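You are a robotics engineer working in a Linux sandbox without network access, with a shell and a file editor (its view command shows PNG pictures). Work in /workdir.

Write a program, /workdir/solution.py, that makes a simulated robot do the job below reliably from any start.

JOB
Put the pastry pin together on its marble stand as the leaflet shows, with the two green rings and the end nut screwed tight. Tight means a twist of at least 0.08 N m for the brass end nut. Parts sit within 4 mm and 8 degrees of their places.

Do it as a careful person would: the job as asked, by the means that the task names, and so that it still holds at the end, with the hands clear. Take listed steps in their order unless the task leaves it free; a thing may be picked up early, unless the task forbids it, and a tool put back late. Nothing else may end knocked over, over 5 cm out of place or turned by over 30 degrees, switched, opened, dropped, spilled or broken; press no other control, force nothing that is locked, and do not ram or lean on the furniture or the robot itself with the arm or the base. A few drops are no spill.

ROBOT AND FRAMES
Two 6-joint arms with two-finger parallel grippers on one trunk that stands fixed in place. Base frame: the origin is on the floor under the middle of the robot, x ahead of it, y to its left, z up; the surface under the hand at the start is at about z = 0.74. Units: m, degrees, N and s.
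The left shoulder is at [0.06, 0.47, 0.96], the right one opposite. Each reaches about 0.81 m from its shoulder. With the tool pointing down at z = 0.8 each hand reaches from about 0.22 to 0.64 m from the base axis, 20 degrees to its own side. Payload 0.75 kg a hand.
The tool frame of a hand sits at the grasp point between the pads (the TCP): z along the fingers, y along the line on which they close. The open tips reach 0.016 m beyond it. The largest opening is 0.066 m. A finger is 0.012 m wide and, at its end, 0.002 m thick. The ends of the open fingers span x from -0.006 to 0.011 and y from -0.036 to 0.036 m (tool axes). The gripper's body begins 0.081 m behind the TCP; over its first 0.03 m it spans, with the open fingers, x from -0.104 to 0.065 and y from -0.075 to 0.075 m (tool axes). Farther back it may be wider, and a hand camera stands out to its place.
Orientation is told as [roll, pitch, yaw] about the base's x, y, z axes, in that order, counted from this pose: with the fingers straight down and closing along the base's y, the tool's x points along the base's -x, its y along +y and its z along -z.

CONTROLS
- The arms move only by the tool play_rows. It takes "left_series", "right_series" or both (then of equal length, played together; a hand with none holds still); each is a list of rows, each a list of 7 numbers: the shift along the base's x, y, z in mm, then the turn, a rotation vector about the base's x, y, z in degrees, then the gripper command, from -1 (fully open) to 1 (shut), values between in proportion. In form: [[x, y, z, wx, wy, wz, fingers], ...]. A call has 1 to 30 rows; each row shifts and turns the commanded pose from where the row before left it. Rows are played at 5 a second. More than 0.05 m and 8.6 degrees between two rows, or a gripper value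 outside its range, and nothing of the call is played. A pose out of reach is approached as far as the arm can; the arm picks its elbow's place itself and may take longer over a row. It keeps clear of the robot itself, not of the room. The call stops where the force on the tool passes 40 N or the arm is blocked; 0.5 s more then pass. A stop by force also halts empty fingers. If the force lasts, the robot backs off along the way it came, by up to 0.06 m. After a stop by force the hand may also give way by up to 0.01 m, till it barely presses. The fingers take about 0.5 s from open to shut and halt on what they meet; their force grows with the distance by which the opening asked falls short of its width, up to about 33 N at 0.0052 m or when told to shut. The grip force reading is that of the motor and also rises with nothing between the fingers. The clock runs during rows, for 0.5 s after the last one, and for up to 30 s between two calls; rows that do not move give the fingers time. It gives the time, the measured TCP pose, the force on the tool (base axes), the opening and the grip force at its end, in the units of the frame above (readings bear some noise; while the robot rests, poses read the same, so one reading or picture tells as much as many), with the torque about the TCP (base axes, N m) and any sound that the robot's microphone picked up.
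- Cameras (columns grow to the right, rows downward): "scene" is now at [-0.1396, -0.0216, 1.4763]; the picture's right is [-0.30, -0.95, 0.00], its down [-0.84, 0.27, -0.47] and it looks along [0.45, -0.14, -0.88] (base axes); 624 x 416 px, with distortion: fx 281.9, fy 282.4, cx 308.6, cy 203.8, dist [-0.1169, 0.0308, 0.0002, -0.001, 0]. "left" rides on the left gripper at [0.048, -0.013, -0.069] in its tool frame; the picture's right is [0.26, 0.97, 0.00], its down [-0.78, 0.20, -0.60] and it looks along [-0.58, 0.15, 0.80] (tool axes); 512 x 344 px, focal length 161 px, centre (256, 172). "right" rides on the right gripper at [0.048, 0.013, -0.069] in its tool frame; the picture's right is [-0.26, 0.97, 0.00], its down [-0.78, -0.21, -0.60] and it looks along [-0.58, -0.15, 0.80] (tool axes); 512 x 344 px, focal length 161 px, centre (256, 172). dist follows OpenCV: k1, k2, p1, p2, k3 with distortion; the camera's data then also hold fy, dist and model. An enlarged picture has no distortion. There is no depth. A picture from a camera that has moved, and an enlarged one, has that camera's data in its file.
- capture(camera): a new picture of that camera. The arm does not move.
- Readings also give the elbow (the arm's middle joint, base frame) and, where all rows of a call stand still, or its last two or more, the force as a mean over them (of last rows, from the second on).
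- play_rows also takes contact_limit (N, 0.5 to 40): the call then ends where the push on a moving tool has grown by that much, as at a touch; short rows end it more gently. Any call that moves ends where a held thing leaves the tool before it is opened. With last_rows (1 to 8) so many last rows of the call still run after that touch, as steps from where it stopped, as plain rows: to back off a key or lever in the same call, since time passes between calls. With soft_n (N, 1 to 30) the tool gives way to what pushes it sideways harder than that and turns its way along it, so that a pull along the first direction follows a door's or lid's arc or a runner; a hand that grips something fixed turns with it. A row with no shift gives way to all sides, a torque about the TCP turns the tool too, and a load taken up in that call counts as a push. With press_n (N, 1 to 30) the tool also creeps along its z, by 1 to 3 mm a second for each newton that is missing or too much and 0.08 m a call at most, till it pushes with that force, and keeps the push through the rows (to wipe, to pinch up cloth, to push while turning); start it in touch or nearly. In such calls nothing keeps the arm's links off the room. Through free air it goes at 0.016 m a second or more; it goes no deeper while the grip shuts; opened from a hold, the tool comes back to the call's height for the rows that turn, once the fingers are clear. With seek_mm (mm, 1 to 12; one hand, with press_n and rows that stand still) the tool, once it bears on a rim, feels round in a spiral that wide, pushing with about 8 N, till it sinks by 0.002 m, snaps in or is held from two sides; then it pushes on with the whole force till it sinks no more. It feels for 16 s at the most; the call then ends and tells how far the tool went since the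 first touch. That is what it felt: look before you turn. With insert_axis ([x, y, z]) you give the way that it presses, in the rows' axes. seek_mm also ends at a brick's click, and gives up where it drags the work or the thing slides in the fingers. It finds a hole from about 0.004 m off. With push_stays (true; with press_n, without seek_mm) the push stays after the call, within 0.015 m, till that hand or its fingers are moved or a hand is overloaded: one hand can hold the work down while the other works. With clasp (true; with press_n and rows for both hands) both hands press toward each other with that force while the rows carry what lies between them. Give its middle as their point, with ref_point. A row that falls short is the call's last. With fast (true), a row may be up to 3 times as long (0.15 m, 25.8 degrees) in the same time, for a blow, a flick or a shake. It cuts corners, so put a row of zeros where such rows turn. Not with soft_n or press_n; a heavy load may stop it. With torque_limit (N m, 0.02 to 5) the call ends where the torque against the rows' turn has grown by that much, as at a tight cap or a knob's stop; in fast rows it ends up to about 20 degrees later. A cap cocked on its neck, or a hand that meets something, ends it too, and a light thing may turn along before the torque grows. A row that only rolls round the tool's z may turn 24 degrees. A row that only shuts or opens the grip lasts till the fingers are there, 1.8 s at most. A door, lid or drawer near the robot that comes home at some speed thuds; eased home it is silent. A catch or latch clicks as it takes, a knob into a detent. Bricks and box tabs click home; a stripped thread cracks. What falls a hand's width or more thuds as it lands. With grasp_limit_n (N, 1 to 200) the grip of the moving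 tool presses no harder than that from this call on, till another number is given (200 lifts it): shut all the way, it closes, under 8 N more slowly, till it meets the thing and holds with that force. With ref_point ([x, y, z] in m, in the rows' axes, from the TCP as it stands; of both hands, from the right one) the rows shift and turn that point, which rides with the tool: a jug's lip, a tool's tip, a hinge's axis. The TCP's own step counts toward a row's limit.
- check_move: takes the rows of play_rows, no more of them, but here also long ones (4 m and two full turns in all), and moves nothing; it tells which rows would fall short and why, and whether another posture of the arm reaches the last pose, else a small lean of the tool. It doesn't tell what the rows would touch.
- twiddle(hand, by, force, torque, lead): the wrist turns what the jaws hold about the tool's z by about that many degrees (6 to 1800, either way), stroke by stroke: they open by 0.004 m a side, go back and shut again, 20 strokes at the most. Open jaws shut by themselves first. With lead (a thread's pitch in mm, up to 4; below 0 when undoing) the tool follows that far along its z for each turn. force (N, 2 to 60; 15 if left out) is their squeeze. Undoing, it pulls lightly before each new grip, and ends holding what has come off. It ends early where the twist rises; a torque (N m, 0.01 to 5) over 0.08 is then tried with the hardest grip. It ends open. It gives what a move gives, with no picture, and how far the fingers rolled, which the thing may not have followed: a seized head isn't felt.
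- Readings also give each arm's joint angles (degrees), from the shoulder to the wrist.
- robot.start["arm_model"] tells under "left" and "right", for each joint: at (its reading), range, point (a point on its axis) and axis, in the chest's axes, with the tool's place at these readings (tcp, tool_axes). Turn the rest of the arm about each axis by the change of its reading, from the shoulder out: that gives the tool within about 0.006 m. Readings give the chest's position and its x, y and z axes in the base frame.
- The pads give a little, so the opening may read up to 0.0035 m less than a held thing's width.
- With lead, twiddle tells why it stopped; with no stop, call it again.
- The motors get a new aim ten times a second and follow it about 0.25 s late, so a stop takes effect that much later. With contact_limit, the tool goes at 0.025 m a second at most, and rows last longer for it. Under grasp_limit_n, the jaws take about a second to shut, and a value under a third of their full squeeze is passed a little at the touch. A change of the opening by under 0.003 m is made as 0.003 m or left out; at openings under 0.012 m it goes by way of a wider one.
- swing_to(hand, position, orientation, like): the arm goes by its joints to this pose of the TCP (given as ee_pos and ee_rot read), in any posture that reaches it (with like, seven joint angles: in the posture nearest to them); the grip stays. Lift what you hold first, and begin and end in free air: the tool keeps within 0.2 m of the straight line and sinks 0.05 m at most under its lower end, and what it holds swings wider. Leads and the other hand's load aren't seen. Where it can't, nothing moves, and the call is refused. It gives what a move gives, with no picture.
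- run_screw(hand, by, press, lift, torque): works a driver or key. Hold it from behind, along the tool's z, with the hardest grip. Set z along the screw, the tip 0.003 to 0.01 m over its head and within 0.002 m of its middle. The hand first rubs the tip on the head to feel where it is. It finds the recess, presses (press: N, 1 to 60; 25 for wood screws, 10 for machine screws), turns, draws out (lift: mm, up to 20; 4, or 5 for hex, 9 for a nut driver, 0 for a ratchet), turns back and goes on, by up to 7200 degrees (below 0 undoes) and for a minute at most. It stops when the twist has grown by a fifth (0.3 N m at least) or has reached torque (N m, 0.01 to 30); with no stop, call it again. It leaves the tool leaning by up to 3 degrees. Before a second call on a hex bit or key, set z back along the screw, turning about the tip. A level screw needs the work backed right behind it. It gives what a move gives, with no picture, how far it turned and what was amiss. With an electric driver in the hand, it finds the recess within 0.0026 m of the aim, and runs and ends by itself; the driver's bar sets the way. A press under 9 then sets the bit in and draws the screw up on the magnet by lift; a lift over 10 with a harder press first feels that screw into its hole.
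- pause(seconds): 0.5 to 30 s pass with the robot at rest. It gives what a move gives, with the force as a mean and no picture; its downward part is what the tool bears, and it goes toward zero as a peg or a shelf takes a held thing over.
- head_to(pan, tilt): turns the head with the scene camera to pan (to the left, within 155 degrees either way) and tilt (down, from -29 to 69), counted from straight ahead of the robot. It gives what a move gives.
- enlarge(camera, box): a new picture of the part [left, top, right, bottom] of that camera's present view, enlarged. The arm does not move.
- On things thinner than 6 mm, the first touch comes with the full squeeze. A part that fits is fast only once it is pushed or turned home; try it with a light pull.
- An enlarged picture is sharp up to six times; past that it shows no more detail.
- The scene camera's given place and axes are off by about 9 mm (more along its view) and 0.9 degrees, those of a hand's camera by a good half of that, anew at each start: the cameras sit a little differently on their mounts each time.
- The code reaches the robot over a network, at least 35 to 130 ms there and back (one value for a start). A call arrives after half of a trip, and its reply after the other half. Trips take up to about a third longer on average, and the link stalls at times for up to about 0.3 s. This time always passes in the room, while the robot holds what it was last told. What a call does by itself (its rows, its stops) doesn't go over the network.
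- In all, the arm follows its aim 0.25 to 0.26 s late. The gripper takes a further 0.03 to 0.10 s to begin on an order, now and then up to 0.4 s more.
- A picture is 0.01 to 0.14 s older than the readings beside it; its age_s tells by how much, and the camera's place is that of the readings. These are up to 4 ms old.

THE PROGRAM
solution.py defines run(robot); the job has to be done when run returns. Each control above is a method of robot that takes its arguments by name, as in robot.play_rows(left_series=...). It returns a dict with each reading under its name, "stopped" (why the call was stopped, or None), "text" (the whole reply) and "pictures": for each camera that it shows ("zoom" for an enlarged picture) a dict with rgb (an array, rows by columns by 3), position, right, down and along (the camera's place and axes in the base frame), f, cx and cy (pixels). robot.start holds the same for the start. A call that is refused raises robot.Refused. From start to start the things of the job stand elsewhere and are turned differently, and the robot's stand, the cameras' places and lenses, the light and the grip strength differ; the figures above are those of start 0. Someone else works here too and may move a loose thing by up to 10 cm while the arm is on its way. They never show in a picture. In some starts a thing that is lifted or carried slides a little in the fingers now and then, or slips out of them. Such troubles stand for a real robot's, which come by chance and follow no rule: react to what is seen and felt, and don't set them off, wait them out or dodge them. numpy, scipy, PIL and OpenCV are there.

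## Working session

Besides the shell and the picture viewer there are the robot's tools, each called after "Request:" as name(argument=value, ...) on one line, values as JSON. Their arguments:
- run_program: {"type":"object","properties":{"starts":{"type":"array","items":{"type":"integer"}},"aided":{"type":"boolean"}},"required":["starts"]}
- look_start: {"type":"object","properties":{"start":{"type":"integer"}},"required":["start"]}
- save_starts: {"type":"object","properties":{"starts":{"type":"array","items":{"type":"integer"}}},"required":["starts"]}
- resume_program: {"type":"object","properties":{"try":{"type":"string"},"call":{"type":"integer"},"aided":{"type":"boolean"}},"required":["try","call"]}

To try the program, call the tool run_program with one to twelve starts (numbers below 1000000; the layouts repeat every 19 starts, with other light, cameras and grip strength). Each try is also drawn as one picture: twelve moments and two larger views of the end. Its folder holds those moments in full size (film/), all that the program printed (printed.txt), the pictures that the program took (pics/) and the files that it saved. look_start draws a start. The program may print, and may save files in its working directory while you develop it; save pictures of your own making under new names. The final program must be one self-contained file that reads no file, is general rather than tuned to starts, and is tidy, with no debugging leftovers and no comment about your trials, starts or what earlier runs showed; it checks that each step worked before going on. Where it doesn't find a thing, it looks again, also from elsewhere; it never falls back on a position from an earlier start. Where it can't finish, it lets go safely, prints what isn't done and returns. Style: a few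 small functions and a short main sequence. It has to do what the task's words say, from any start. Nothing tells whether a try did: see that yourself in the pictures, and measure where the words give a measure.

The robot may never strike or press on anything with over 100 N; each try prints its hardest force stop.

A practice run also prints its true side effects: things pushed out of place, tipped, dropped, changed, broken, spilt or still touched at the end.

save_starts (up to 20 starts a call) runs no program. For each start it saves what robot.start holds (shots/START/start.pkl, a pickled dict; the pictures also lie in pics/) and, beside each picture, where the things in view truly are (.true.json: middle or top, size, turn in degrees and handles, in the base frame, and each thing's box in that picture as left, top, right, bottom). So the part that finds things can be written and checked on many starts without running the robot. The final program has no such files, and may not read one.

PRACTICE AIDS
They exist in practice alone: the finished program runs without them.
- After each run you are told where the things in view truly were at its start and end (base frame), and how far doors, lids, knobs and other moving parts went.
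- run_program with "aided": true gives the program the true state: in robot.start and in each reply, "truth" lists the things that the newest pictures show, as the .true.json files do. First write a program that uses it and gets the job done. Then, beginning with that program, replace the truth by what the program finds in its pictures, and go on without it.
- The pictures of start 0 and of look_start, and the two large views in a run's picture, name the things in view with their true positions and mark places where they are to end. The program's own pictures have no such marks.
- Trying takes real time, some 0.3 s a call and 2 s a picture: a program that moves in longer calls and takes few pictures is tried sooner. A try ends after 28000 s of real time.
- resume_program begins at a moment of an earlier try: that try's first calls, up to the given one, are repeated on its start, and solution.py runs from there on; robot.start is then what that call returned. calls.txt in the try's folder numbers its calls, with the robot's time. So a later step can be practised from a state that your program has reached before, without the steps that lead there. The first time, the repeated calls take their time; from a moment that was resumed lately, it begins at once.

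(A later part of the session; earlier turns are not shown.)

```bash
cd /workdir; cat src/c_vis.py
```

```text
# ---------------------------------------------------------------- seeing

class Thing:
    """A shape that stands in the room or rides on another thing or on an arm.

    `doubt` tells in which ways its pose may vary as it rests, `rested` where it was picked up.
    """

    def __init__(self, name, shape=None, place=np.eye(4), on=None):
        self.name, self.shape, self.local, self.on = name, shape, place, on
        self.error, self.doubt, self.rested = np.zeros(6), None, None

    @property
    def pose(self):
        return (self.on.pose @ self.local if self.on else self.local) @ twist(self.error)

    def put(self, place, on=None):
        self.local, self.on, self.error = inv(on.pose) @ place if on else place, on, np.zeros(6)


class View:
    """A picture without distortion, and the camera that took it."""

    def __init__(self, camera, picture, screens=()):
        self.camera, self.screens, self.rgb, self.focal = camera, list(screens), picture['rgb'], picture['f']
        self.centre = np.array([picture['cx'], picture['cy']]) - 0.5
        self.size = np.array(self.rgb.shape[1::-1])
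        self.image = cv2.GaussianBlur(np.sqrt(self.rgb.astype(np.float32) + 4) * 16, (0, 0), 0.8)
        self.maps = None

    def pixels(self, points):
        return points[..., :2] / np.maximum(points[..., 2:], 1) * self.focal + self.centre

    def project(self, points):
        return self.pixels(carry(inv(self.camera.pose), points))

    def sample(self, image, points):
        column, row = (self.project(points) + 0.5).astype(int).clip(0, self.size - 1).T
        return image[row, column]

    def outline(self, thing, others, border=-4):
        """The thing's edge points that nothing hides, in its own frame, and their normals in the picture."""
        eye, place = self.camera.pose[:3, 3], thing.pose
        points, directions = thing.shape.edges(carry(inv(place), eye))
        world = carry(place, points)
        pixels = self.project(world)
        along = unit(self.project(carry(place, points + directions * 0.1)) - pixels)
        seen = (pixels > -border).all(1) & (pixels < self.size + border).all(1)
        for other in {thing, *others, *self.screens}:
            back = inv(other.pose)
            seen[seen] = ~other.shape.hides(carry(back, eye), carry(back, world[seen]))
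        return points[seen], along[seen, ::-1] * [-1, 1]

    def match(self, pixels, normals, span):
        """How far along each normal the nearest clear edge lies, and how clear it is."""
        steps = np.arange(-span - 1, span + 1.5, 0.5)
        colours = 0
        for aside in (-1.5, 0, 1.5):
            spots = (pixels + aside * normals[:, ::-1] * [1, -1])[:, None] + steps[:, None] * normals[:, None]
            colours += cv2.remap(self.image, np.float32(spots), None, cv2.INTER_LINEAR, None, cv2.BORDER_REPLICATE)
        slope = norm(colours[:, 4:] - colours[:, :-4], axis=2) / 6
        before, here, after, steps = slope[:, :-2], slope[:, 1:-1], slope[:, 2:], steps[3:-3]
        merit = (here >= after) * (here > before) * np.sqrt(here) * np.exp(-2 * (steps / span) ** 2)
        best = np.arange(len(pixels)), merit.argmax(1)
        a, b, c = before[best], here[best], after[best]
        return steps[best[1]] + 0.25 * ((a - c) / (a - 2 * b + c - 1e-6)).clip(-1, 1), (merit[best] > 0) * b * b / (b * b + 9)

    def scores(self, things, shifts):
        """How well the picture's edges suit the things at each of many shifts."""
        if self.maps is None:
            across, down = [cv2.Sobel(self.image, cv2.CV_32F, *d, scale=1 / 8) for d in ((1, 0), (0, 1))]
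            self.maps = []
            for c, s in np.float32([(np.cos(a), np.sin(a)) for a in np.arange(12) * np.pi / 12]):
                edge = (norm(across * c + down * s, axis=2) - 1.5 * norm(down * c - across * s, axis=2)).clip(0)
                edge = cv2.GaussianBlur(cv2.dilate(edge / (edge + 4), np.ones((5, 5))), (0, 0), 1.7)
                self.maps.append(np.pad(edge, 1, constant_values=0.2))
        back = inv(self.camera.pose)
        shifts = np.float32(shifts @ back[:3, :3].T).T
        marks = []
        for thing in things:
            points, normals = self.outline(thing, things, border=200)
            marks += zip(carry(back @ thing.pose, points), np.arctan2(normals[:, 1], normals[:, 0]))
        marks, total = marks[::len(marks) // 130 + 1], np.zeros(shifts.shape[1])
        for point, angle in marks:
            moved = shifts + np.float32(point)[:, None]
            spots = moved[:2] * (self.focal / moved[2].clip(1)) + np.float32(self.centre[:, None] + 1.5)
            column, row = spots.astype(int).clip(0, self.size[:, None] + 1)
            total += self.maps[round(angle * 12 / np.pi) % 12][row, column]
        return total / max(len(marks), 1)


def spread(*sigmas):
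    return np.diag(np.array(sigmas, float) ** 2)


def fit(view, things, free, guess=None, spans=(9, 6, 4, 2.5, 2)):
    """Adjust the errors of `free` ({owner: covariance}) until the things' edges lie on the picture's.

    `guess` moves all the things roughly to where they are seen. Returns the share of their
    edges that is found in the picture, and the covariance that is left.
    """
    start = np.concatenate([owner.error for owner in free])
    values, vectors = np.linalg.eigh(block_diag(*free.values()))
    basis = vectors[:, values > 1e-9] * np.sqrt(values[values > 1e-9])
    ends = np.cumsum([len(owner.error) for owner in free])

    def pixels(x, outlines, move=np.eye(4)):
        for owner, error in zip(free, np.split(start + basis @ x, ends)):
            owner.error = error
        return view.project(np.vstack([carry(move @ t.pose, o[0]) for t, o in zip(things, outlines)]))

    x = np.zeros(basis.shape[1])
    for k, span in enumerate(spans if guess is None else (50, *spans)):
        outlines = [view.outline(thing, things) for thing in things]
        now, normals = pixels(x, outlines), np.vstack([o[1] for o in outlines])
        if len(now) < 15:
            return 0, None
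        if k == 0 and guess is not None:
            miss, weight = ((pixels(x, outlines, guess) - now) * normals).sum(1), np.ones(len(now))
        else:
            miss, weight = view.match(now, normals, span)
        slope = np.array([((pixels(x + d, outlines) - now) * normals).sum(1) for d in np.eye(len(x)) * 1e-3]).T * 1e3
        step = 0 * x
        for softness in (2, 4, 4, 4):
            weighted = slope.T * weight / (1 + ((miss - slope @ step) * softness / span) ** 2) / 4
            information = weighted @ slope + np.eye(len(x))
            step = np.linalg.solve(information, weighted @ miss - x)
        x = x + step
        pixels(x, outlines)
    return (weight * (abs(miss) < 1.1)).sum() / max(len(miss), 30), basis @ inv(information) @ basis.T


def enlarged(robot, name, lens, points, most):
    """An enlarged picture of the points (given in the camera's frame); lens is a plain picture."""
    size = np.array(lens['rgb'].shape[1::-1])
    flat = points[:, :2] / points[:, 2:].clip(10)
    flat = flat * (1 + lens.get('dist', [0])[0] * (flat ** 2).sum(1, keepdims=True).clip(0, 1))
    spots = (flat * lens['f'] + [lens['cx'], lens['cy']]).clip(0, size)
    half = size / 2 * np.clip(max(np.ptp(spots, axis=0) / size), 1 / most, 1)
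    middle = ((spots.max(0) + spots.min(0)) / 2).clip(half, size - half)
    box = [int(edge) for edge in np.r_[middle - half, middle + half]]
    return robot.enlarge(camera=name, box=box)['pictures']['zoom']


def joined(pictures):
    """One wide picture out of several enlarged ones of the same view."""
    focal = pictures[0]['f']
    corners = np.vstack([(np.array([(0, 0), p['rgb'].shape[1::-1]]) - [p['cx'], p['cy']]) * focal / p['f'] for p in pictures])
    centre, size = -corners.min(0), np.ptp(corners, axis=0).astype(int)
    rgb = np.zeros((size[1], size[0], 3), np.uint8)
    for border in (cv2.BORDER_REPLICATE, cv2.BORDER_TRANSPARENT):
        for p in pictures:
            scale = focal / p['f']
            warp = np.c_[np.eye(2) * scale, centre - 0.5 - scale * (np.array([p['cx'], p['cy']]) - 0.5)]
            cv2.warpAffine(p['rgb'], warp, tuple(size.tolist()), rgb, borderMode=border)
    return {'rgb': rgb, 'f': focal, 'cx': centre[0], 'cy': centre[1]}
```

```bash
cd /workdir; cat src/d_bench.py
```

```text
# ---------------------------------------------------------------- what stands where

AXIS_HEIGHT = 49.9
SURVEYED = grid(np.arange(-210, 211, 3), np.arange(-450, 451, 3), [0])
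LEVEL = spread(9, 0.5, 9, 0.3, 3, 0)
UPRIGHT = spread(9, 9, 0.3, 0.3, 0.3, 0)
FALLEN = spread(9, 3, 9, 3, 5, 0)
SLIDING = spread(0.4, 0.4, 1, 0.25, 0.25, 0)
NUDGED = spread(1, 0, 1, 0, 0.5, 0)
HEAD_ERROR = spread(9, 9, 9, 0.9, 0.9, 0.9)
TINTS = {'green ring': lambda green, blue, light: (green > 0.45) & (green - blue > 0.3),
         'loose handle': lambda green, blue, light: (light < -0.3) & (green < 0.1),
         'end nut': lambda green, blue, light: (blue < -0.3) & (green > -0.2)}


class Bench:
    """The arms and all that is known about the table."""

    def __init__(self, robot):
        self.robot, self.arms = robot, []
        self.left, self.right = Arm(robot, 'left', self.arms), Arm(robot, 'right', self.arms)
        self.neck = Thing('neck')
        self.head, self.lens = Thing('scene', on=self.neck), None
        self.stand, self.leaflet = Thing('stand', STAND), Thing('leaflet', LEAFLET)
        self.cradle = Thing('stand', place=shift(y=AXIS_HEIGHT), on=self.stand)
        self.barrel, self.axle = Thing('barrel', BARREL), Thing('axle', AXLE)
        self.handle, self.nut = Thing('loose handle', HANDLE), Thing('end nut', NUT)
        self.rings = [Thing('green ring', RING), Thing('green ring', RING)]
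        self.parts = [self.barrel, self.axle, self.handle, self.nut, *self.rings]
        self.things, self.clutter, self.twist = [], np.zeros((0, 3)), 0

    def mounted(self):
        return [part for part in self.parts if part.on in (self.stand, self.barrel)]

    def seat(self, side, distance):
        """A place on the barrel's axis, with its z pointing outward on that side."""
        return Thing('pin', place=turn(y=90 - 90 * side) @ shift(z=distance), on=self.barrel)

    def obstacles(self, *but):
        """Points on the known things, and on the clutter."""
        return np.vstack([carry(t.pose, t.shape.cloud) for t in self.things if t not in but]), self.clutter

    def turn_head(self, tilt):
        self.robot.head_to(pan=0, tilt=tilt)
        self.lens = picture = self.robot.capture(camera='scene')['pictures']['scene']
        axes = Rotation.from_matrix(np.c_[picture['right'], picture['down'], picture['along']])
        self.neck.put(pose(np.array(picture['position']) * 1000, axes.as_matrix()))

    def scene_view(self, *regions):
        """A picture from the head that takes in all these sets of points."""
        back = inv(self.head.pose)
        return View(self.head, joined([enlarged(self.robot, 'scene', self.lens, carry(back, points), 6) for points in regions]))

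    def table_view(self):
        return self.scene_view(*[grid([260, 640], span, [TABLE, TABLE + 60]) for span in ([-440, 20], [-20, 440])])

    def survey(self):
        """Find the large things from the head; they also set the camera's pose right."""
        view, self.things = self.table_view(), []
        found = self.search(view, self.stand, spread(9, 14, 9, 0, 3, 0))
        level = shift(z=TABLE - self.stand.pose[2, 3])
        self.stand.put(level @ self.stand.pose)
        self.head.put((level if found else np.eye(4)) @ self.head.pose, self.neck)
        if not (found and self.search(view, self.barrel) and self.search(view, self.axle)):
            self.things = []
            raise Trouble('the stand, the barrel or the axle is not found')
        fit(view, self.things, {self.head: HEAD_ERROR, self.stand: spread(9, 0, 9, 0, 3, 0), self.barrel: LEVEL, self.axle: LEVEL})
        self.search(view, self.leaflet)

    def refresh(self):
        """See whether all is still where it was; look for what is not, with the hands' cameras too."""
        view, steps = self.table_view(), np.arange(-6, 6.1, 1.5)
        for thing in [self.stand, *self.parts]:
            if thing.on is None:
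                view.screens, doubt = self.things, NUDGED * 9 if thing is self.stand else thing.doubt
                if thing not in self.things or not self.measure(view, [thing], {thing: doubt}, grid(steps, steps, [0]), least=0.6):
                    self.find(view, thing)
        if self.mounted():
            seen = self.inspect()
            for part in self.mounted():
                if part not in seen or part in self.rings and share(view, part, self.tinted(view, part)) < 0.3:
                    self.find(view, part)
        self.map_clutter(view)

    def find(self, view, thing):
        table = SURVEYED[::50] + [450, 0, TABLE]
        if not (self.search(view, thing) or any(self.search(arm.view(table), thing) for arm in self.arms if arm.calibrated)):
            raise Trouble(f'the {thing.name} is not found')

    def resting_poses(self, thing):
        """The ways in which the thing may rest, the usual one first, with how each may vary."""
        across, around = range(63, 118, 3), range(0, 360, 4)
        if thing is self.stand:
            return [([lying(450, 0, 0, h) for h in across], LEVEL)]
        if thing is self.leaflet:
            return [([lying(*self.stand.pose[:2, 3] + [110, 0], 0, h) for h in across], LEVEL)]
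        if thing is self.barrel:
            return [([lying(450, 0, 41, h) for h in across], LEVEL), ([lying(450, 0, 26, h) for h in around[:45]], FALLEN)]
        if thing is self.axle:
            return [([lying(450, 0, 26, h - 180) @ shift(z=95) for h in across], LEVEL),
                    ([lying(450, 0, 15, h) @ turn(x=-3.3) @ shift(z=95) for h in around], FALLEN)]
        (bottom, radius), top = thing.shape.outer[0], thing.shape.outer[-1, 0]
        ways = [([shift(450, 0, TABLE - bottom)], UPRIGHT)]
        if thing in self.rings:
            return ways + [([lying(450, 0, 12, h) @ turn(x=-lean) for h in around[::10] for lean in (55, 70, 82)], spread(5, 5, 4, 8, 8, 0))]
        return ways + [([lying(450, 0, radius, h) @ turn(x=5.5 * (thing is self.handle)) for h in around[::3]], FALLEN),
                       ([shift(450, 0, TABLE + top) @ turn(x=180)], UPRIGHT)]

    def search(self, view, thing, doubt=None):
        """Look for the thing all over the table."""
        others = [other for other in self.things if other not in (thing, self.leaflet)]
        tinted, before, tried = self.tinted(view, thing), (thing.pose, thing.on), [(0.45, None, None)]
        nearby, steps = cv2.dilate(cv2.blur(tinted, (15, 15)), np.ones((31, 31))).clip(0, 0.35), np.arange(-6, 6.1, 1.5)
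        region = SURVEYED / 3 if thing is self.leaflet else SURVEYED
        for rank, (places, usual) in enumerate(self.resting_poses(thing)):
            scores, view.screens = [], []
            for place in places:
                thing.put(place)
                spots = carry(place, thing.shape.corners.mean(0)) + region
                scores.append(view.scores([thing], region) * view.sample(nearby, spots))
            scores, view.screens = np.array(scores), others
            for _ in range(6):
                k, spot = np.unravel_index(scores.argmax(), scores.shape)
                scores[:, norm(region - region[spot], axis=1) < 15] = 0
                thing.put(pose(region[spot]) @ places[k])
                if all(norm(thing.pose[:3, 3] - other.pose[:3, 3]) > 25 for other in others):
                    quality = self.measure(view, [thing], {thing: usual if doubt is None else doubt}, grid(steps, steps, [0]))
                    quality *= min(1, share(view, thing, tinted) / 0.45)
                    tried.append((quality - 0.05 * (rank > 0), thing.pose, usual))
            merit, place, usual = max(tried, key=lambda entry: entry[0])
            if merit > 0.72:
                break
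        if place is None:
            thing.put(*before)
            return False
        thing.put(place)
        thing.doubt = usual
        self.things += [thing] * (thing not in self.things)
        return True

    @staticmethod
    def tinted(view, thing):
        """Which pixels have the thing's colour, judged against the table's."""
        if thing.name not in TINTS:
            return np.ones(view.rgb.shape[:2], np.float32)
        red, green, blue = np.log(cv2.GaussianBlur(view.rgb, (0, 0), 1) + 6.0).transpose(2, 0, 1)
        table = SURVEYED[::50] * 0.65 + [470, 40, TABLE]
        return np.float32(TINTS[thing.name](*[c - np.median(view.sample(c, table)) for c in (green - red, blue - green, green)]))

    def map_clutter(self, view):
        """Take every sharp edge that no known thing explains for something low that stands there."""
        slope = norm(np.dstack([cv2.Sobel(view.image, cv2.CV_32F, *d, scale=1 / 8) for d in ((1, 0), (0, 1))]), axis=2)
        for thing in self.things:
            slope[cv2.dilate(silhouette(view, thing), np.ones((11, 11))) > 0] = 0
        spots = grid(np.arange(240, 660, 7), np.arange(-480, 481, 7), [TABLE])
        spots = spots[view.sample(cv2.dilate(slope, np.ones((7, 7))), spots) > 9]
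        self.clutter = np.vstack([spots + [0, 0, height] for height in (12, 29)])

    def inspect(self, *held):
        """Measure from the head how far the parts on the pin, and these held ones, lie along it; returns those seen."""
        parts = self.mounted()
        view = self.scene_view(np.vstack([carry(t.pose, t.shape.corners * 1.1) for t in (self.stand, *parts, *held)]))
        view.screens, steps = self.things + self.left.hand() + self.right.hand(), np.arange(-12, 12.1, 0.75)
        view.camera = Thing('scene', place=self.head.pose)
        if not self.measure(view, [self.stand], {view.camera: HEAD_ERROR / 4}, grid(steps, steps, [0])):
            raise Trouble('the head does not see the stand')
        along = steps[:, None] * self.stand.pose[:3, 2]
        return [part for part in (*parts, *held)
                if self.measure(view, [part] + [ring for ring in self.rings if ring.on is part], {part: SLIDING * 9}, along)]

    def look(self, arm, things, free, reach=5, focus=None, turns=(0,)):
        """Measure things with the hand's camera; this corrects both their poses and the arm's."""
        if focus is None:
            focus = np.vstack([carry(thing.pose, thing.shape.corners) for thing in things])
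        view = arm.view((focus[:, None] + grid(*[[-reach - 8, reach + 8]] * 2, [0])).reshape(-1, 3), self.things)
        if arm.load:
            self.see_load(view, arm)
        steps = np.arange(-reach, reach + 0.1, 1 + reach / 40)
        shifts = grid(steps, steps, np.linspace(-1, 1, 5) * min(reach, 5 + reach / 5))
        return self.measure(view, things, {arm: arm.doubt, **free}, shifts, pivots(pose(things[0].pose[:3, 3]) @ turn(x=90), turns))

    def see_load(self, view, arm):
        """Measure how the load has slid and swung between the fingers; of the axle only the near end shows."""
        shown = Thing('axle', AXLE_END, on=self.axle) if arm.load is self.axle else arm.load
        swing = min(2.5, 330 / np.ptp(shown.shape.corners, axis=0).max())
        for reach, least in ((3, 0.6), (10, 0.45)):
            steps = np.arange(-reach, reach + 0.1)
            shifts, moves = grid(steps, [-1, 0, 1], steps) @ arm.pose[:3, :3].T, pivots(arm.pose @ shift(z=arm.grip.depth), steps * swing)
            if self.measure(view, [shown], {arm.load: arm.grip.slack * reach / 3}, shifts, moves, least):
                return
        raise Trouble(f'the {arm.load.name} is not seen in the hand')

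    @staticmethod
    def measure(view, things, free, shifts, moves=(np.eye(4),), least=0.45):
        """Search the shifts after each of the moves, and fit from the best.

        Returns the fit's quality; a poor fit is undone and gives 0.
        """
        before, eye, found = {owner: owner.error for owner in free}, view.camera, []
        for move in moves:
            view.camera = Thing('trial', place=inv(move) @ eye.pose)
            scores = view.scores(things, shifts @ move[:3, :3])
            found.append((scores.max(), pose(shifts[scores.argmax()]) @ move))
        view.camera = eye
        quality, doubt = fit(view, things, free, max(found, key=lambda entry: entry[0])[1])
        for owner in free:
            if quality < least:
                owner.error = before[owner]
            elif isinstance(owner, Arm):
                owner.doubt = doubt[:15, :15]
            else:
                owner.put(owner.pose, owner.on)
        return quality * (quality >= least)


def offset(thing, seat):
    """The thing's place as seen from its seat."""
    return carry(inv(seat.pose), thing.pose[:3, 3])


def silhouette(view, thing):
    mask = np.zeros(view.rgb.shape[:2], np.uint8)
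    corners = view.project(carry(thing.pose, thing.shape.corners)).clip(0, view.size - 1).astype(np.int32)
    return cv2.fillConvexPoly(mask, cv2.convexHull(corners), 1)


def share(view, thing, mask):
    """How much of the thing's silhouette lies in the mask."""
    return mask[silhouette(view, thing) > 0].mean()


# ---------------------------------------------------------------- planning

ROOM = np.array([8, 8, 20, 20, 20, 20])


def hold(station, tilt, pinch=(2, 0, 12)):
    """A part's pose in the tool that pinches its axis at `station`, leaning from it by `tilt`."""
    return pose(pinch) @ turn(x=180) @ turn(y=tilt) @ shift(z=-station)


def clearance(tool, points, *solids):
    """The room round each piece of the solids, which are given in the tool's frame."""
    near = carry(inv(tool), points[norm(points - tool[:3, 3], axis=1) < 270])
    return np.concatenate([solid.distances(near) for solid in solids])


def heights(tool, solid):
    """How high each piece of the solid is above the table or the robot's own deck."""
    pieces = [carry(tool, piece).T for piece in solid.pieces]
    return np.array([(z - np.where(x < DECK_FRONT, DECK_TOP, TABLE)).min() for x, _, z in pieces])


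def cost(arm, tool, fingers, obstacles):
    """How cramped and how strained the arm is with its tool at this pose."""
    q = arm.solve(tool)
    if q is None or heights(tool, BULK).min() < 8:
        return np.inf
    known, clutter = [clearance(tool, points, fingers, BULK) for points in obstacles]
    known[2:] = np.minimum(known[2:], heights(tool, BULK))
    crowding = [((ROOM - room).clip(0) ** 2).sum() / 10 + 30 * (room < 1).sum() for room in (known, clutter)]
    strain = np.array([45 - q[2], 25 - q[4], abs(q[3]) - 140, abs(q[5]) - 145]).clip(0)
    return crowding[0] + crowding[1] / 4 + (strain ** 2).sum() / 25 + norm(q - arm.home) / 100


def best_spin(arm, places, held, obstacles, opening=66, step=10):
    """The cheapest turn about the part's axis for taking it through the places, and its cost."""
    fingers, costs = finger_shape(opening), []
    for spin in range(0, 360, step):
        tools = [place @ turn(z=spin) @ inv(held) for place in places]
        reached = all(arm.solve(tool) is not None and arm.solve(lifted(tool, 50)) is not None for tool in tools)
        costs.append((max(cost(arm, tool, fingers, obstacles) for tool in tools) if reached else np.inf, spin))
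    return min(costs)


def lifted(tool, rise):
    """The tool's pose moved upward, square to the line on which the fingers close."""
    return pose(unit([0, 0, 1] - tool[2, 1] * tool[:3, 1]) * rise) @ tool


def travel(bench, arm, target):
    """Swing the arm to the target on the lowest way that keeps clear of things."""
    goal, points = arm.solve(target), np.vstack(bench.obstacles(arm.load))
    if goal is None:
        raise Trouble(f'the {arm.name} arm cannot reach its goal')
    solids = [finger_shape(arm.opening), BULK]
    if arm.load:
        solids.append(Solid([carry(inv(arm.pose) @ arm.load.pose, arm.load.shape.corners)]))

    def room(q):
        tool = arm.tool_at(q)
        return min(clearance(tool, points, *solids).min(), *[heights(tool, solid).min() for solid in solids])

    def raised(tool, rise):
        inward = unit((arm.shoulder[:3, 3] - tool[:3, 3]) * [1, 1, 0])
        return arm.solve(pose(inward * rise / 3 + [0, 0, rise]) @ tool)

    enough, ways = min(30, room(arm.joints) - 3, room(goal) - 3), []
    for rises in sorted(grid(*[[0, 40, 90, 160]] * 2), key=sum):
        stops = [raised(tool, rise) for tool, rise in zip((arm.pose, target), rises) if rise]
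        if all(stop is not None for stop in stops):
            path = arm.sweep(stops + [goal])
            ways.append((min(map(room, path)), path))
            if ways[-1][0] >= enough:
                break
    arm.follow(max(ways, key=lambda way: way[0])[1])


def go_home(bench, arm):
    if norm(arm.joints - arm.home) > 5:
        travel(bench, arm, arm.tool_at(arm.home))
        arm.swing_home()


# ---------------------------------------------------------------- calibration

def calibrate_camera(arm):
    """Find how the hand's camera sits on its mount from where it sees the fingers."""
    for opening in (66, 40, 55):
        arm.set_fingers(opening)
        view = View(arm.camera, arm.robot.capture(camera=arm.name)['pictures'][arm.name])
        free = {arm.camera: spread(5, 5, 5, 0.5, 0.5, 0.5)}
        if Bench.measure(view, [arm.fingers()], free, grid(*[np.arange(-16, 17, 1.6)] * 3), least=0.65):
            return
    raise Trouble(f'the {arm.name} camera does not show the fingers')


def calibrate_joints(bench, arm):
    """Look at the stand from postures that differ as much as they can."""
    centre = shift(*bench.stand.pose[:2, 3], TABLE + 25)
    obstacles, fingers = bench.obstacles(), finger_shape(66)
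    tools = [centre @ turn(z=spin) @ inv(hold(0, tilt, (10, 0, 115))) for tilt in (-45, -25, 20, 35) for spin in range(0, 360, 15)]
    tools = [tool for tool in tools if cost(arm, tool, fingers, obstacles) < 12 and clearance(tool, np.vstack(obstacles), fingers, BULK).min() > 38]
    visited, seen = [arm.home], 0
    while seen < 4:
        tools = [tool for tool in tools if arm.solve(tool) is not None]
        if not tools or len(visited) > 9:
            raise Trouble(f'the {arm.name} hand cannot see the stand')
        apart = [min(norm((arm.solve(tool) - q) * [3, 2, 2, 1, 1, 0.7]) for q in visited) for tool in tools]
        travel(bench, arm, tools.pop(np.argmax(apart) if seen else np.argmin(apart)))
        visited.append(arm.joints)
        reach, turns = (28, (-3, 0, 3)) if seen else (50, (-7, -3.5, 0, 3.5, 7))
        seen += bench.look(arm, [bench.stand, bench.barrel], {bench.barrel: spread(1.5, 1.5, 1.5, 0.3, 0.5, 0)}, reach, turns=turns) > 0
    arm.calibrated = True
```

```bash
cd /workdir; cat src/e_task.py
```

```text
# ---------------------------------------------------------------- handling

class Grip:
    """A way to hold a part that is `width` wide at `station`; `penalty` counts against choosing it."""

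    def __init__(self, station, tilt, depth, width, opening, penalty=0):
        self.pose = hold(station, tilt, (3, 0, depth))
        self.depth, self.width, self.opening, self.penalty = depth, width, opening, penalty
        lever = np.eye(6)
        lever[0, 4], lever[1, 3] = np.radians([-station, station])
        self.slack = lever @ spread(2, 0.6, 2, 0.5, 3, 0) @ lever.T


BARREL_GRIPS = [Grip(0, tilt, 5, 48, 66) for tilt in (72, 90, 108, -72, -90, -108)]
RING_GRIP = Grip(3, 30, 12, 56, 66)
ROD_GRIPS = [Grip(-28, tilt, 5, 8, 34, abs(tilt - 90) / 5) for tilt in (90, 70, 110)]
HANDLE_GRIPS = [Grip(56, 50, 8, 25, 50)] + [Grip(40, tilt, 8, 25, 50, 15) for tilt in (50, 70, 90, 110)]
NUT_GRIPS = [Grip(6.3, 35, 12, 26, 48)] + [Grip(6.3, tilt, 12, 26, 48, 10) for tilt in (15, 60, 85)]
TURNING_GRIPS = [Grip(50, tilt, 8, 25, 40) for tilt in (80, 65, 95, 50)]
PRESSING_GRIP = Grip(0, 50, 15.5, 12, 40)
RING_SEAT, FLANGE_SEAT, NUT_SEAT, ROD_LENGTH = 84.5, 90, 160, 260


class Course:
    """The tool's poses that keep a grip lined up with a thing while its measured pose changes."""

    def __init__(self, bench, arm, goal, grip, outs=(0,), part=None):
        self.arm, self.goal, self.grip = arm, goal, grip
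        places = [goal.pose @ shift(z=out) for out in outs]
        obstacles = bench.obstacles(arm.load, goal, part, *(bench.mounted() if goal.on else ()))
        self.cost, self.spin = best_spin(arm, places, grip.pose, obstacles, grip.opening)
        self.cost += grip.penalty

    def at(self, out=0, rise=0):
        if self.cost == np.inf:
            raise Trouble(f'the {self.arm.name} hand cannot reach the {self.goal.name}')
        held = inv(self.arm.pose) @ self.arm.load.pose if self.arm.load else self.grip.pose
        return lifted(self.goal.pose @ shift(z=out) @ turn(z=self.spin) @ inv(held), rise)


def easiest(courses):
    return min(courses, key=lambda course: course.cost)


def see_pin(bench, arm, reach, focus=None):
    """Measure the stand and all that lies on it with the hand's camera."""
    free = {bench.stand: NUDGED, **{part: SLIDING for part in bench.mounted()}}
    if not bench.look(arm, list(free), free, reach, focus):
        raise Trouble(f'the {arm.name} hand does not see the stand')


def shut(arm, grip, part):
    arm.grip = grip
    arm.set_fingers(0)
    if not arm.holds():
        raise Trouble(f'the {arm.name} hand has not got the {part.name}')


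def free_hand(bench, arm, opening):
    if arm.load:
        put_down(bench, arm)
        withdraw(bench, arm)
    arm.set_fingers(opening)


def grasp(bench, course):
    """Bring the open fingers round a part from above, looking at it on the way, and shut them."""
    arm, part = course.arm, course.goal
    free_hand(bench, arm, course.grip.opening)
    travel(bench, arm, course.at(rise=50))
    for reach, rise, within in ((20, 22, 3), (5, 0, 1.3)):
        if part.on:
            see_pin(bench, arm, reach / 2)
        elif not bench.look(arm, [part], {part: part.doubt}, reach):
            raise Trouble(f'the {part.name} is not where it was')
        arm.settle(course.at(rise=rise), within, stride=7)
    shut(arm, course.grip, part)


def take_up(arm, part):
    part.put(arm.pose @ arm.grip.pose, arm)
    arm.load = part


def pick(bench, course):
    grasp(bench, course)
    course.goal.rested = course.goal.pose
    take_up(course.arm, course.goal)
    course.arm.line(pose([0, 0, 40]) @ course.arm.pose, stride=8)


def fetch(bench, part, arms, grips, seat, outs):
    """Have the part in hand, held so that it can go to its seat; returns its course there."""
    if part.on in bench.arms:
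        return Course(bench, part.on, seat, part.on.grip, outs)
    ways = [(Course(bench, arm, part, grip), Course(bench, arm, seat, grip, outs, part)) for arm in arms for grip in grips]
    there, onward = min(ways, key=lambda way: way[0].cost + way[1].cost)
    onward.at()
    pick(bench, there)
    return onward


def leave_on(arm, support):
    """From now on the load is borne by this thing, or by the table if there is none."""
    arm.load.put(arm.load.pose, support)
    arm.load = arm.way_back = None


def open_hand(arm):
    arm.relax()
    arm.set_fingers(arm.grip.opening)


def line_up(bench, course, out, rises, see=None, within=1.0):
    """Bring the held part in line with its seat, `out` mm short of it, looking from each height on the way."""
    arm, focus = course.arm, carry(course.goal.pose, grid([-35, 35], [-35, 35], [out - 30, out]))
    travel(bench, arm, course.at(out + 8, rises[0]))
    for reach, rise in zip((10, 4, 4), [*rises[1:], 0]):
        see() if see else see_pin(bench, arm, reach, focus)
        arm.settle(course.at(out + rise / 4, rise), 3 if rise else within, stride=8)
    arm.way_back = arm.pose


def advance(arm, part, seat, out, stride=3):
    """Move the hand straight along the pin until the part that it grips should be `out` mm from its seat."""
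    arm.line(pose(seat.pose[:3, 2] * (out - offset(part, seat)[2])) @ arm.pose, stride, learn=False)


def distance_left(bench, part, seat):
    """How far the head sees the part from its seat."""
    if part not in bench.inspect(*[part] * (part.on in bench.arms)) or norm(offset(part, seat)[:2]) > 6:
        raise Trouble(f'the {part.name} is not seen in line with its seat')
    return offset(part, seat)[2]


def check_seated(bench, part, seat, within):
    if distance_left(bench, part, seat) > within:
        raise Trouble(f'the {part.name} has not gone onto its seat')


def withdraw(bench, arm):
    """Bring the hand home. It keeps a load that is free of the pin, and lets go of all else."""
    if arm.load and not arm.holds():
        leave_on(arm, None)
    if arm.command == 1 and not arm.load:
        open_hand(arm)
    target, arm.way_back = arm.way_back, None
    if target is not None:
        arm.line(target, stride=6, learn=False)
    if arm.pose[2, 3] < TABLE + 90 and arm.solve(lifted(arm.pose, 50)) is not None:
        arm.line(lifted(arm.pose, 50))
    go_home(bench, arm)


def in_the_way(bench, part, margin=0):
    """Whether a part on the table is under the pin, or where the hands have to work at its ends."""
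    across, _, along = offset(part, bench.cradle)
    return abs(along) < 340 and abs(across) < margin + (95 if part.shape is HANDLE else 65)


def put_down(bench, arm):
    """Set a long load back where it was taken from, and a small one on a free spot out of the way."""
    part = arm.load
    spots = [Thing('table', part.shape, part.rested)]
    if part not in (bench.barrel, bench.axle):
        taken = cKDTree(np.vstack(bench.obstacles(part))[:, :2])
        places = grid(np.arange(280, 620, 15), np.arange(0, 400, 15) * arm.side, [part.rested[2, 3]])
        spots = [Thing('table', part.shape, pose(place, part.rested[:3, :3])) for place in places]
        spots = [spot for spot in spots if not in_the_way(bench, spot, 15)]
        spots.sort(key=lambda spot: -taken.query(carry(spot.pose, part.shape.cloud)[:, :2])[0].min().clip(0, 45)
                   + norm(spot.pose[:3, 3] - part.rested[:3, 3]) / 20)
    course = easiest(Course(bench, arm, spot, arm.grip) for spot in spots[:8])
    travel(bench, arm, course.at(rise=40))
    arm.settle(course.at(rise=5), within=2, stride=6)
    arm.line(course.at(rise=-1.5), stride=2, learn=False)
    leave_on(arm, None)
    open_hand(arm)


def hand_over(bench, giver, taker):
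    """Pass the ring from one hand to the other, whose fingers take it crosswise from behind."""
    free_hand(bench, taker, 66)
    ring, fingers, obstacles, ways = giver.load, finger_shape(66), bench.obstacles(giver.load), []
    for x, y, spin, quarter in grid([330, 380, 430], [-60, 0, 60], np.arange(0, 360, 15), [-90, 90]):
        place = lying(x, y, 140, 90 * giver.side) @ turn(z=spin)
        tools = [place @ inv(RING_GRIP.pose), place @ turn(z=quarter) @ turn(y=180) @ inv(RING_GRIP.pose)]
        ways.append((sum(cost(arm, tool, fingers, obstacles) for arm, tool in zip((giver, taker), tools)), tools[0], quarter))
    _, tool, quarter = min(ways, key=lambda way: way[0])
    travel(bench, giver, tool)
    giver.relax()

    def behind(out):
        return ring.pose @ turn(z=quarter) @ turn(y=180) @ shift(z=out) @ inv(RING_GRIP.pose)

    travel(bench, taker, behind(60))
    taker.way_back = taker.pose
    for out, reach in ((18, 14), (0, 4)):
        if not bench.look(taker, [ring], {ring: spread(3, 3, 3, 1, 2, 0)}, reach):
            raise Trouble('the ring is not seen in the other hand')
        taker.settle(behind(out), within=1.3 + out / 10, stride=6)
    shut(taker, RING_GRIP, ring)
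    take_up(taker, ring)
    giver.load = taker.way_back = None
    giver.way_back = shift(y=45 * giver.side) @ giver.pose
    withdraw(bench, giver)


# ---------------------------------------------------------------- the steps

ENOUGH_TWIST = 0.135
HEAD_TILTS, MOST_STEPS, MOST_SETBACKS = (46, 50, 43), 30, 9


def move_aside(bench, part, grips):
    if not bench.left.load:
        pick(bench, easiest(Course(bench, bench.left, part, grip) for grip in grips))
    put_down(bench, bench.left)


def lay_barrel(bench):
    course = fetch(bench, bench.barrel, bench.arms, BARREL_GRIPS, bench.cradle, (0,))
    arm = course.arm
    travel(bench, arm, course.at(rise=45))
    for rise, reach in ((12, 12), (3, 4)):
        see_pin(bench, arm, reach)
        arm.settle(course.at(rise=rise), within=1.3, stride=6)
    arm.line(course.at(rise=-1), learn=False)
    leave_on(arm, bench.stand)
    bench.barrel.put(bench.cradle.pose, bench.stand)


def centre_barrel(bench):
    """Slide the barrel, with all that is on it, to the middle of the stand."""
    excess = bench.cradle.pose[:3, 2] * offset(bench.barrel, bench.cradle)[2]
    course = easiest(Course(bench, arm, bench.barrel, grip) for arm in bench.arms for grip in BARREL_GRIPS)
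    grasp(bench, course)
    course.arm.drag(-excess)
    bench.barrel.put(bench.cradle.pose, bench.stand)


def ring_on(bench, arm):
    return any(ring.on is bench.barrel and norm(offset(ring, bench.seat(arm.side, RING_SEAT))) < 8 for ring in bench.rings)


def hold_down(bench, arm):
    """Press the barrel into the stand with the fingertips, so that it cannot slide."""
    free_hand(bench, arm, PRESSING_GRIP.opening)
    top = Thing('barrel', place=shift(y=29) @ turn(y=90 - 90 * arm.side) @ shift(z=42), on=bench.cradle)
    course = Course(bench, arm, top, PRESSING_GRIP)
    travel(bench, arm, course.at(rise=45))
    see_pin(bench, arm, 10)
    arm.set_fingers(PRESSING_GRIP.width)
    arm.settle(shift(z=6) @ course.at(), within=2, stride=7)
    arm.line(shift(z=-7) @ course.at(), stride=2, learn=False)


def fit_ring(bench, arm):
    other, seat = bench.left if arm is bench.right else bench.right, bench.seat(arm.side, RING_SEAT)
    if arm.load not in bench.rings and other.load not in bench.rings:
        courses = [Course(bench, hand, ring, RING_GRIP) for hand in bench.arms for ring in bench.rings if not ring.on]
        if not courses:
            raise Trouble('a ring has slid off its seat')
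        pick(bench, min(courses, key=lambda course: course.cost + 15 * (course.arm is other)))
    if arm.load not in bench.rings:
        hand_over(bench, other, arm)
    course = Course(bench, arm, seat, RING_GRIP, (0, 20))
    travel(bench, arm, course.at(22, 45))
    hold_down(bench, other)
    line_up(bench, course, 14, (45, 0))
    arm.line(course.at(-1), stride=3, learn=False)
    if (short := distance_left(bench, arm.load, seat)) > 1.5:
        arm.drag(-seat.pose[:3, 2] * short)
        check_seated(bench, arm.load, seat, 3.5)
    leave_on(arm, bench.barrel)


def see_axle(bench):
    """Measure the axle in the hand; the fit is repeated, as its small errors grow on the way to the tip."""
    view = bench.right.view(carry(bench.axle.pose, AXLE_END.corners * [1.3, 1.3, 0.6]))
    for _ in range(2):
        bench.see_load(view, bench.right)


def find_bore(bench, course):
    """Put the rod's tip into the barrel; a miss is tried again a little aside."""
    arm = course.arm
    for x, y in ((0, 0), (0, 4.5), (0, -4.5), (4.5, 0), (-4.5, 0)):
        aside = pose(bench.cradle.pose[:3, :3] @ [x, y, 0])
        arm.settle(aside @ course.at(ROD_LENGTH + 3), stride=3)
        arm.line(aside @ course.at(ROD_LENGTH - 15), stride=3, learn=False)
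        see_axle(bench)
        if bench.barrel in bench.inspect() and offset(bench.axle, course.goal)[2] < ROD_LENGTH - 8:
            return
        arm.line(course.at(ROD_LENGTH + 10), stride=5, learn=False)
    raise Trouble('the rod does not find the bore')


def insert_axle(bench, seat):
    """Feed the axle in, held where it balances, until the fingers are near the barrel.

    The shut fingers hide the barrel from the hand's camera, so the empty hand takes its bearings first.
    """
    arm, axle = bench.right, bench.axle
    if not arm.load:
        arm.set_fingers(66)
        for out in (ROD_LENGTH / 2, ROD_LENGTH):
            travel(bench, arm, Course(bench, arm, seat, ROD_GRIPS[0], (out,)).at(out, 60))
            see_pin(bench, arm, 20)
    course = fetch(bench, axle, [arm], ROD_GRIPS, seat, (ROD_LENGTH + 5, 46))
    travel(bench, arm, course.at(ROD_LENGTH + 18, 45))
    hold_down(bench, bench.left)
    line_up(bench, course, ROD_LENGTH + 10, (45, 0), partial(see_axle, bench), 1.5)
    find_bore(bench, course)
    for out in (190, 120, 46):
        arm.line(course.at(out), stride=6, learn=False)
        if offset(axle, seat)[2] > out + 25:
            raise Trouble('the rod jams in the barrel')
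    leave_on(arm, bench.barrel)
    axle.put(seat.pose @ shift(z=offset(axle, seat)[2]), bench.barrel)
    open_hand(arm)
    arm.line(lifted(arm.pose, 50))


def rod_tip(bench):
    return Thing('rod', place=shift(z=-ROD_LENGTH) @ turn(y=180), on=bench.axle)


def take_hold(bench, arm, part, grips):
    """Grip a part that is on the pin, and hold it still."""
    grasp(bench, easiest(Course(bench, arm, part, grip) for grip in grips))
    arm.relax()


def push_home(bench, arm, part, seat):
    """Push a part that the hand grips along the pin against its seat."""
    for _ in range(2):
        arm.drag(-seat.pose[:3, 2] * max(offset(part, seat)[2], 0.5), stride=4)
        part.put(seat.pose, bench.barrel)
        if part in bench.inspect() and offset(part, seat)[2] < 2:
            return
    raise Trouble(f'the {part.name} does not go home')


def fit_axle(bench):
    seat = bench.seat(-1, FLANGE_SEAT)
    if bench.axle in bench.mounted():
        hold_down(bench, bench.left)
    else:
        insert_axle(bench, seat)
    take_hold(bench, bench.right, bench.axle, HANDLE_GRIPS)
    push_home(bench, bench.right, bench.axle, seat)


def fit_handle(bench):
    arm, handle, seat = bench.left, bench.handle, bench.seat(1, FLANGE_SEAT)
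    take_hold(bench, bench.right, bench.axle, HANDLE_GRIPS)
    if handle in bench.mounted():
        take_hold(bench, arm, handle, HANDLE_GRIPS)
    else:
        course = fetch(bench, handle, [arm], HANDLE_GRIPS, rod_tip(bench), (8, -80))
        line_up(bench, course, 7, (115,), within=1.3)
        arm.line(course.at(-18), stride=2, learn=False)
        check_seated(bench, handle, course.goal, -11)
        advance(arm, handle, seat, 15, stride=6)
        leave_on(arm, bench.barrel)
    push_home(bench, arm, handle, seat)


class Crank:
    """Turns the axle by its handle with the right hand, stroke by stroke."""

    def __init__(self, bench):
        self.bench, self.arm, self.idle = bench, bench.right, []
        obstacles, fingers, self.stroke = bench.obstacles(bench.nut, *bench.mounted()), finger_shape(40), []
        for grip in TURNING_GRIPS:
            run = []
            for spin in range(200, 341, 5):
                held = turn(z=spin) @ inv(grip.pose)
                run = run + [held] if cost(self.arm, self.tool(held), fingers, obstacles) < 12 else []
                if len(run) > len(self.stroke):
                    self.stroke = run
        if len(self.stroke) < 5:
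            raise Trouble('the right hand has no room to turn the axle')
        self.angle, self.arm.grip = 5 * (len(self.stroke) - 1), TURNING_GRIPS[0]
        open_hand(self.arm)
        self.arm.line(self.tool(self.stroke[len(self.stroke) // 2]))
        self.swing(self.stroke[len(self.stroke) // 2:])

    def tool(self, held, out=0):
        return self.bench.cradle.pose @ turn(y=180) @ shift(z=FLANGE_SEAT + out) @ held

    def swing(self, helds, out=0, learn=True):
        path = [self.arm.solve(self.tool(held, out)) for held in helds]
        if any(q is None for q in path):
            raise Trouble('the right hand cannot follow the turn')
        self.arm.follow(path, learn)

    def turn(self, push=0):
        """One stroke and the way back; returns the twist that the left hand feels in the nut."""
        shut(self.arm, self.arm.grip, self.bench.axle)
        self.swing(self.stroke[-2::-1], -push, learn=False)
        loaded = self.felt()
        self.arm.set_fingers(self.arm.grip.opening)
        self.swing(self.stroke[1:])
        self.idle.append(self.felt())
        return loaded - np.median(self.idle)

    def felt(self):
        arm, nut = self.bench.left, self.bench.cradle.pose @ shift(z=NUT_SEAT)
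        torque = arm.reply['left_torque'] + np.cross((arm.pose - nut)[:3, 3] / 1000, arm.reply['left_ft_force'])
        return torque @ nut[:3, 2]


def start_nut(bench, crank):
    """Set the nut on the rod's tip, turn the thread in, and try it with a light pull."""
    arm, nut = bench.left, bench.nut
    shut(crank.arm, crank.arm.grip, bench.axle)
    crank.arm.relax()
    course = fetch(bench, nut, [arm], NUT_GRIPS, rod_tip(bench), (10, -10))
    line_up(bench, course, 4, (50, 25), within=0.8)
    check_seated(bench, nut, course.goal, 10)
    advance(arm, nut, course.goal, -3.5, stride=1.5)
    arm.relax()
    for _ in range(500 // crank.angle):
        crank.turn(push=1.5)
    advance(arm, nut, course.goal, 7, stride=2)
    if not {nut, bench.axle} <= set(bench.inspect(nut)) or offset(nut, course.goal)[2] > 1:
        raise Trouble('the thread has not taken')
    leave_on(arm, bench.barrel)


def fit_nut(bench):
    arm, nut, seat = bench.left, bench.nut, bench.seat(1, NUT_SEAT)
    take_hold(bench, bench.right, bench.axle, HANDLE_GRIPS)
    crank = Crank(bench)
    if nut in bench.mounted():
        take_hold(bench, arm, nut, NUT_GRIPS)
    else:
        start_nut(bench, crank)
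    centred = gap(nut.pose, bench.cradle.pose @ shift(z=NUT_SEAT))[:3]
    target, twists = pose(centred) @ arm.pose, [0, 0]
    for part, distance in ((bench.barrel, 0), (nut, NUT_SEAT)):
        part.put(bench.cradle.pose @ shift(z=distance), part.on)
    for _ in range(3600 // crank.angle):
        if norm(gap(arm.pose, target)[:3]) > 2:
            arm.drag(gap(arm.pose, target)[:3])
        twists.append(crank.turn())
        if np.mean(twists[-3:]) > ENOUGH_TWIST:
            check_seated(bench, nut, seat, 2.5)
            bench.twist = np.mean(twists[-3:])
            return
    raise Trouble('the nut does not get tight')


def next_step(bench):
    """What is to be done next, in the leaflet's order; None when the pin is finished."""
    mounted = bench.mounted()

    def home(part, side):
        return bench.nut in mounted or part in mounted and norm(offset(part, bench.seat(side, FLANGE_SEAT))) < 3.5

    for part, grips, before in ((bench.handle, HANDLE_GRIPS, bench.axle), (bench.nut, NUT_GRIPS, bench.handle)):
        if before not in mounted and part not in mounted and (part.on or in_the_way(bench, part)):
            return f'move the {part.name} aside', partial(move_aside, part=part, grips=grips)
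    if bench.barrel not in mounted:
        return 'lay the barrel on the stand', lay_barrel
    if abs(offset(bench.barrel, bench.cradle)[2]) > (2.2 if bench.twist else 9):
        return 'centre the barrel', centre_barrel
    for arm in bench.arms:
        if not ring_on(bench, arm):
            return f'fit the {arm.name} ring', partial(fit_ring, arm=arm)
    if not home(bench.axle, -1):
        return 'fit the axle', fit_axle
    if not home(bench.handle, 1):
        return 'fit the loose handle', fit_handle
    return None if bench.twist else ('screw the nut tight', fit_nut)


def get_ready(bench):
    """Find the things and set cameras and arms right, as far as that is still to be done."""
    if not bench.things:
        for arm in bench.arms:
            arm.swing_home()
            calibrate_camera(arm)
        bench.survey()
    for arm in bench.arms:
        if not arm.calibrated:
            bench.refresh()
            calibrate_joints(bench, arm)
            withdraw(bench, arm)


def hands_home(bench):
    for arm in bench.arms:
        if norm(arm.joints - arm.home) > 5:
            arm.relax()
    for arm in sorted(bench.arms, key=lambda arm: arm.way_back is None):
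        withdraw(bench, arm)


def let_go(bench):
    """Set down what is held and take the hands away."""
    for arm in bench.arms:
        with suppress(Trouble, bench.robot.Refused):
            withdraw(bench, arm)
            if arm.load:
                put_down(bench, arm)
                withdraw(bench, arm)


def run(robot):
    bench, task, setbacks = Bench(robot), 'find the parts', 0
    bench.turn_head(HEAD_TILTS[0])
    for _ in range(MOST_STEPS):
        try:
            get_ready(bench)
            hands_home(bench)
            bench.refresh()
            if not (step := next_step(bench)):
                return print(f'The pin is together; the nut took a twist of {bench.twist:.2f} N m.')
            task, action = step
            action(bench)
        except (Trouble, robot.Refused) as trouble:
            print(f'While trying to {task}: {trouble}.')
            setbacks += 1
            if setbacks == MOST_SETBACKS:
                break
            bench.turn_head(HEAD_TILTS[setbacks % len(HEAD_TILTS)])
    let_go(bench)
    print(f'Not done: {task}, and the steps after it.')
```

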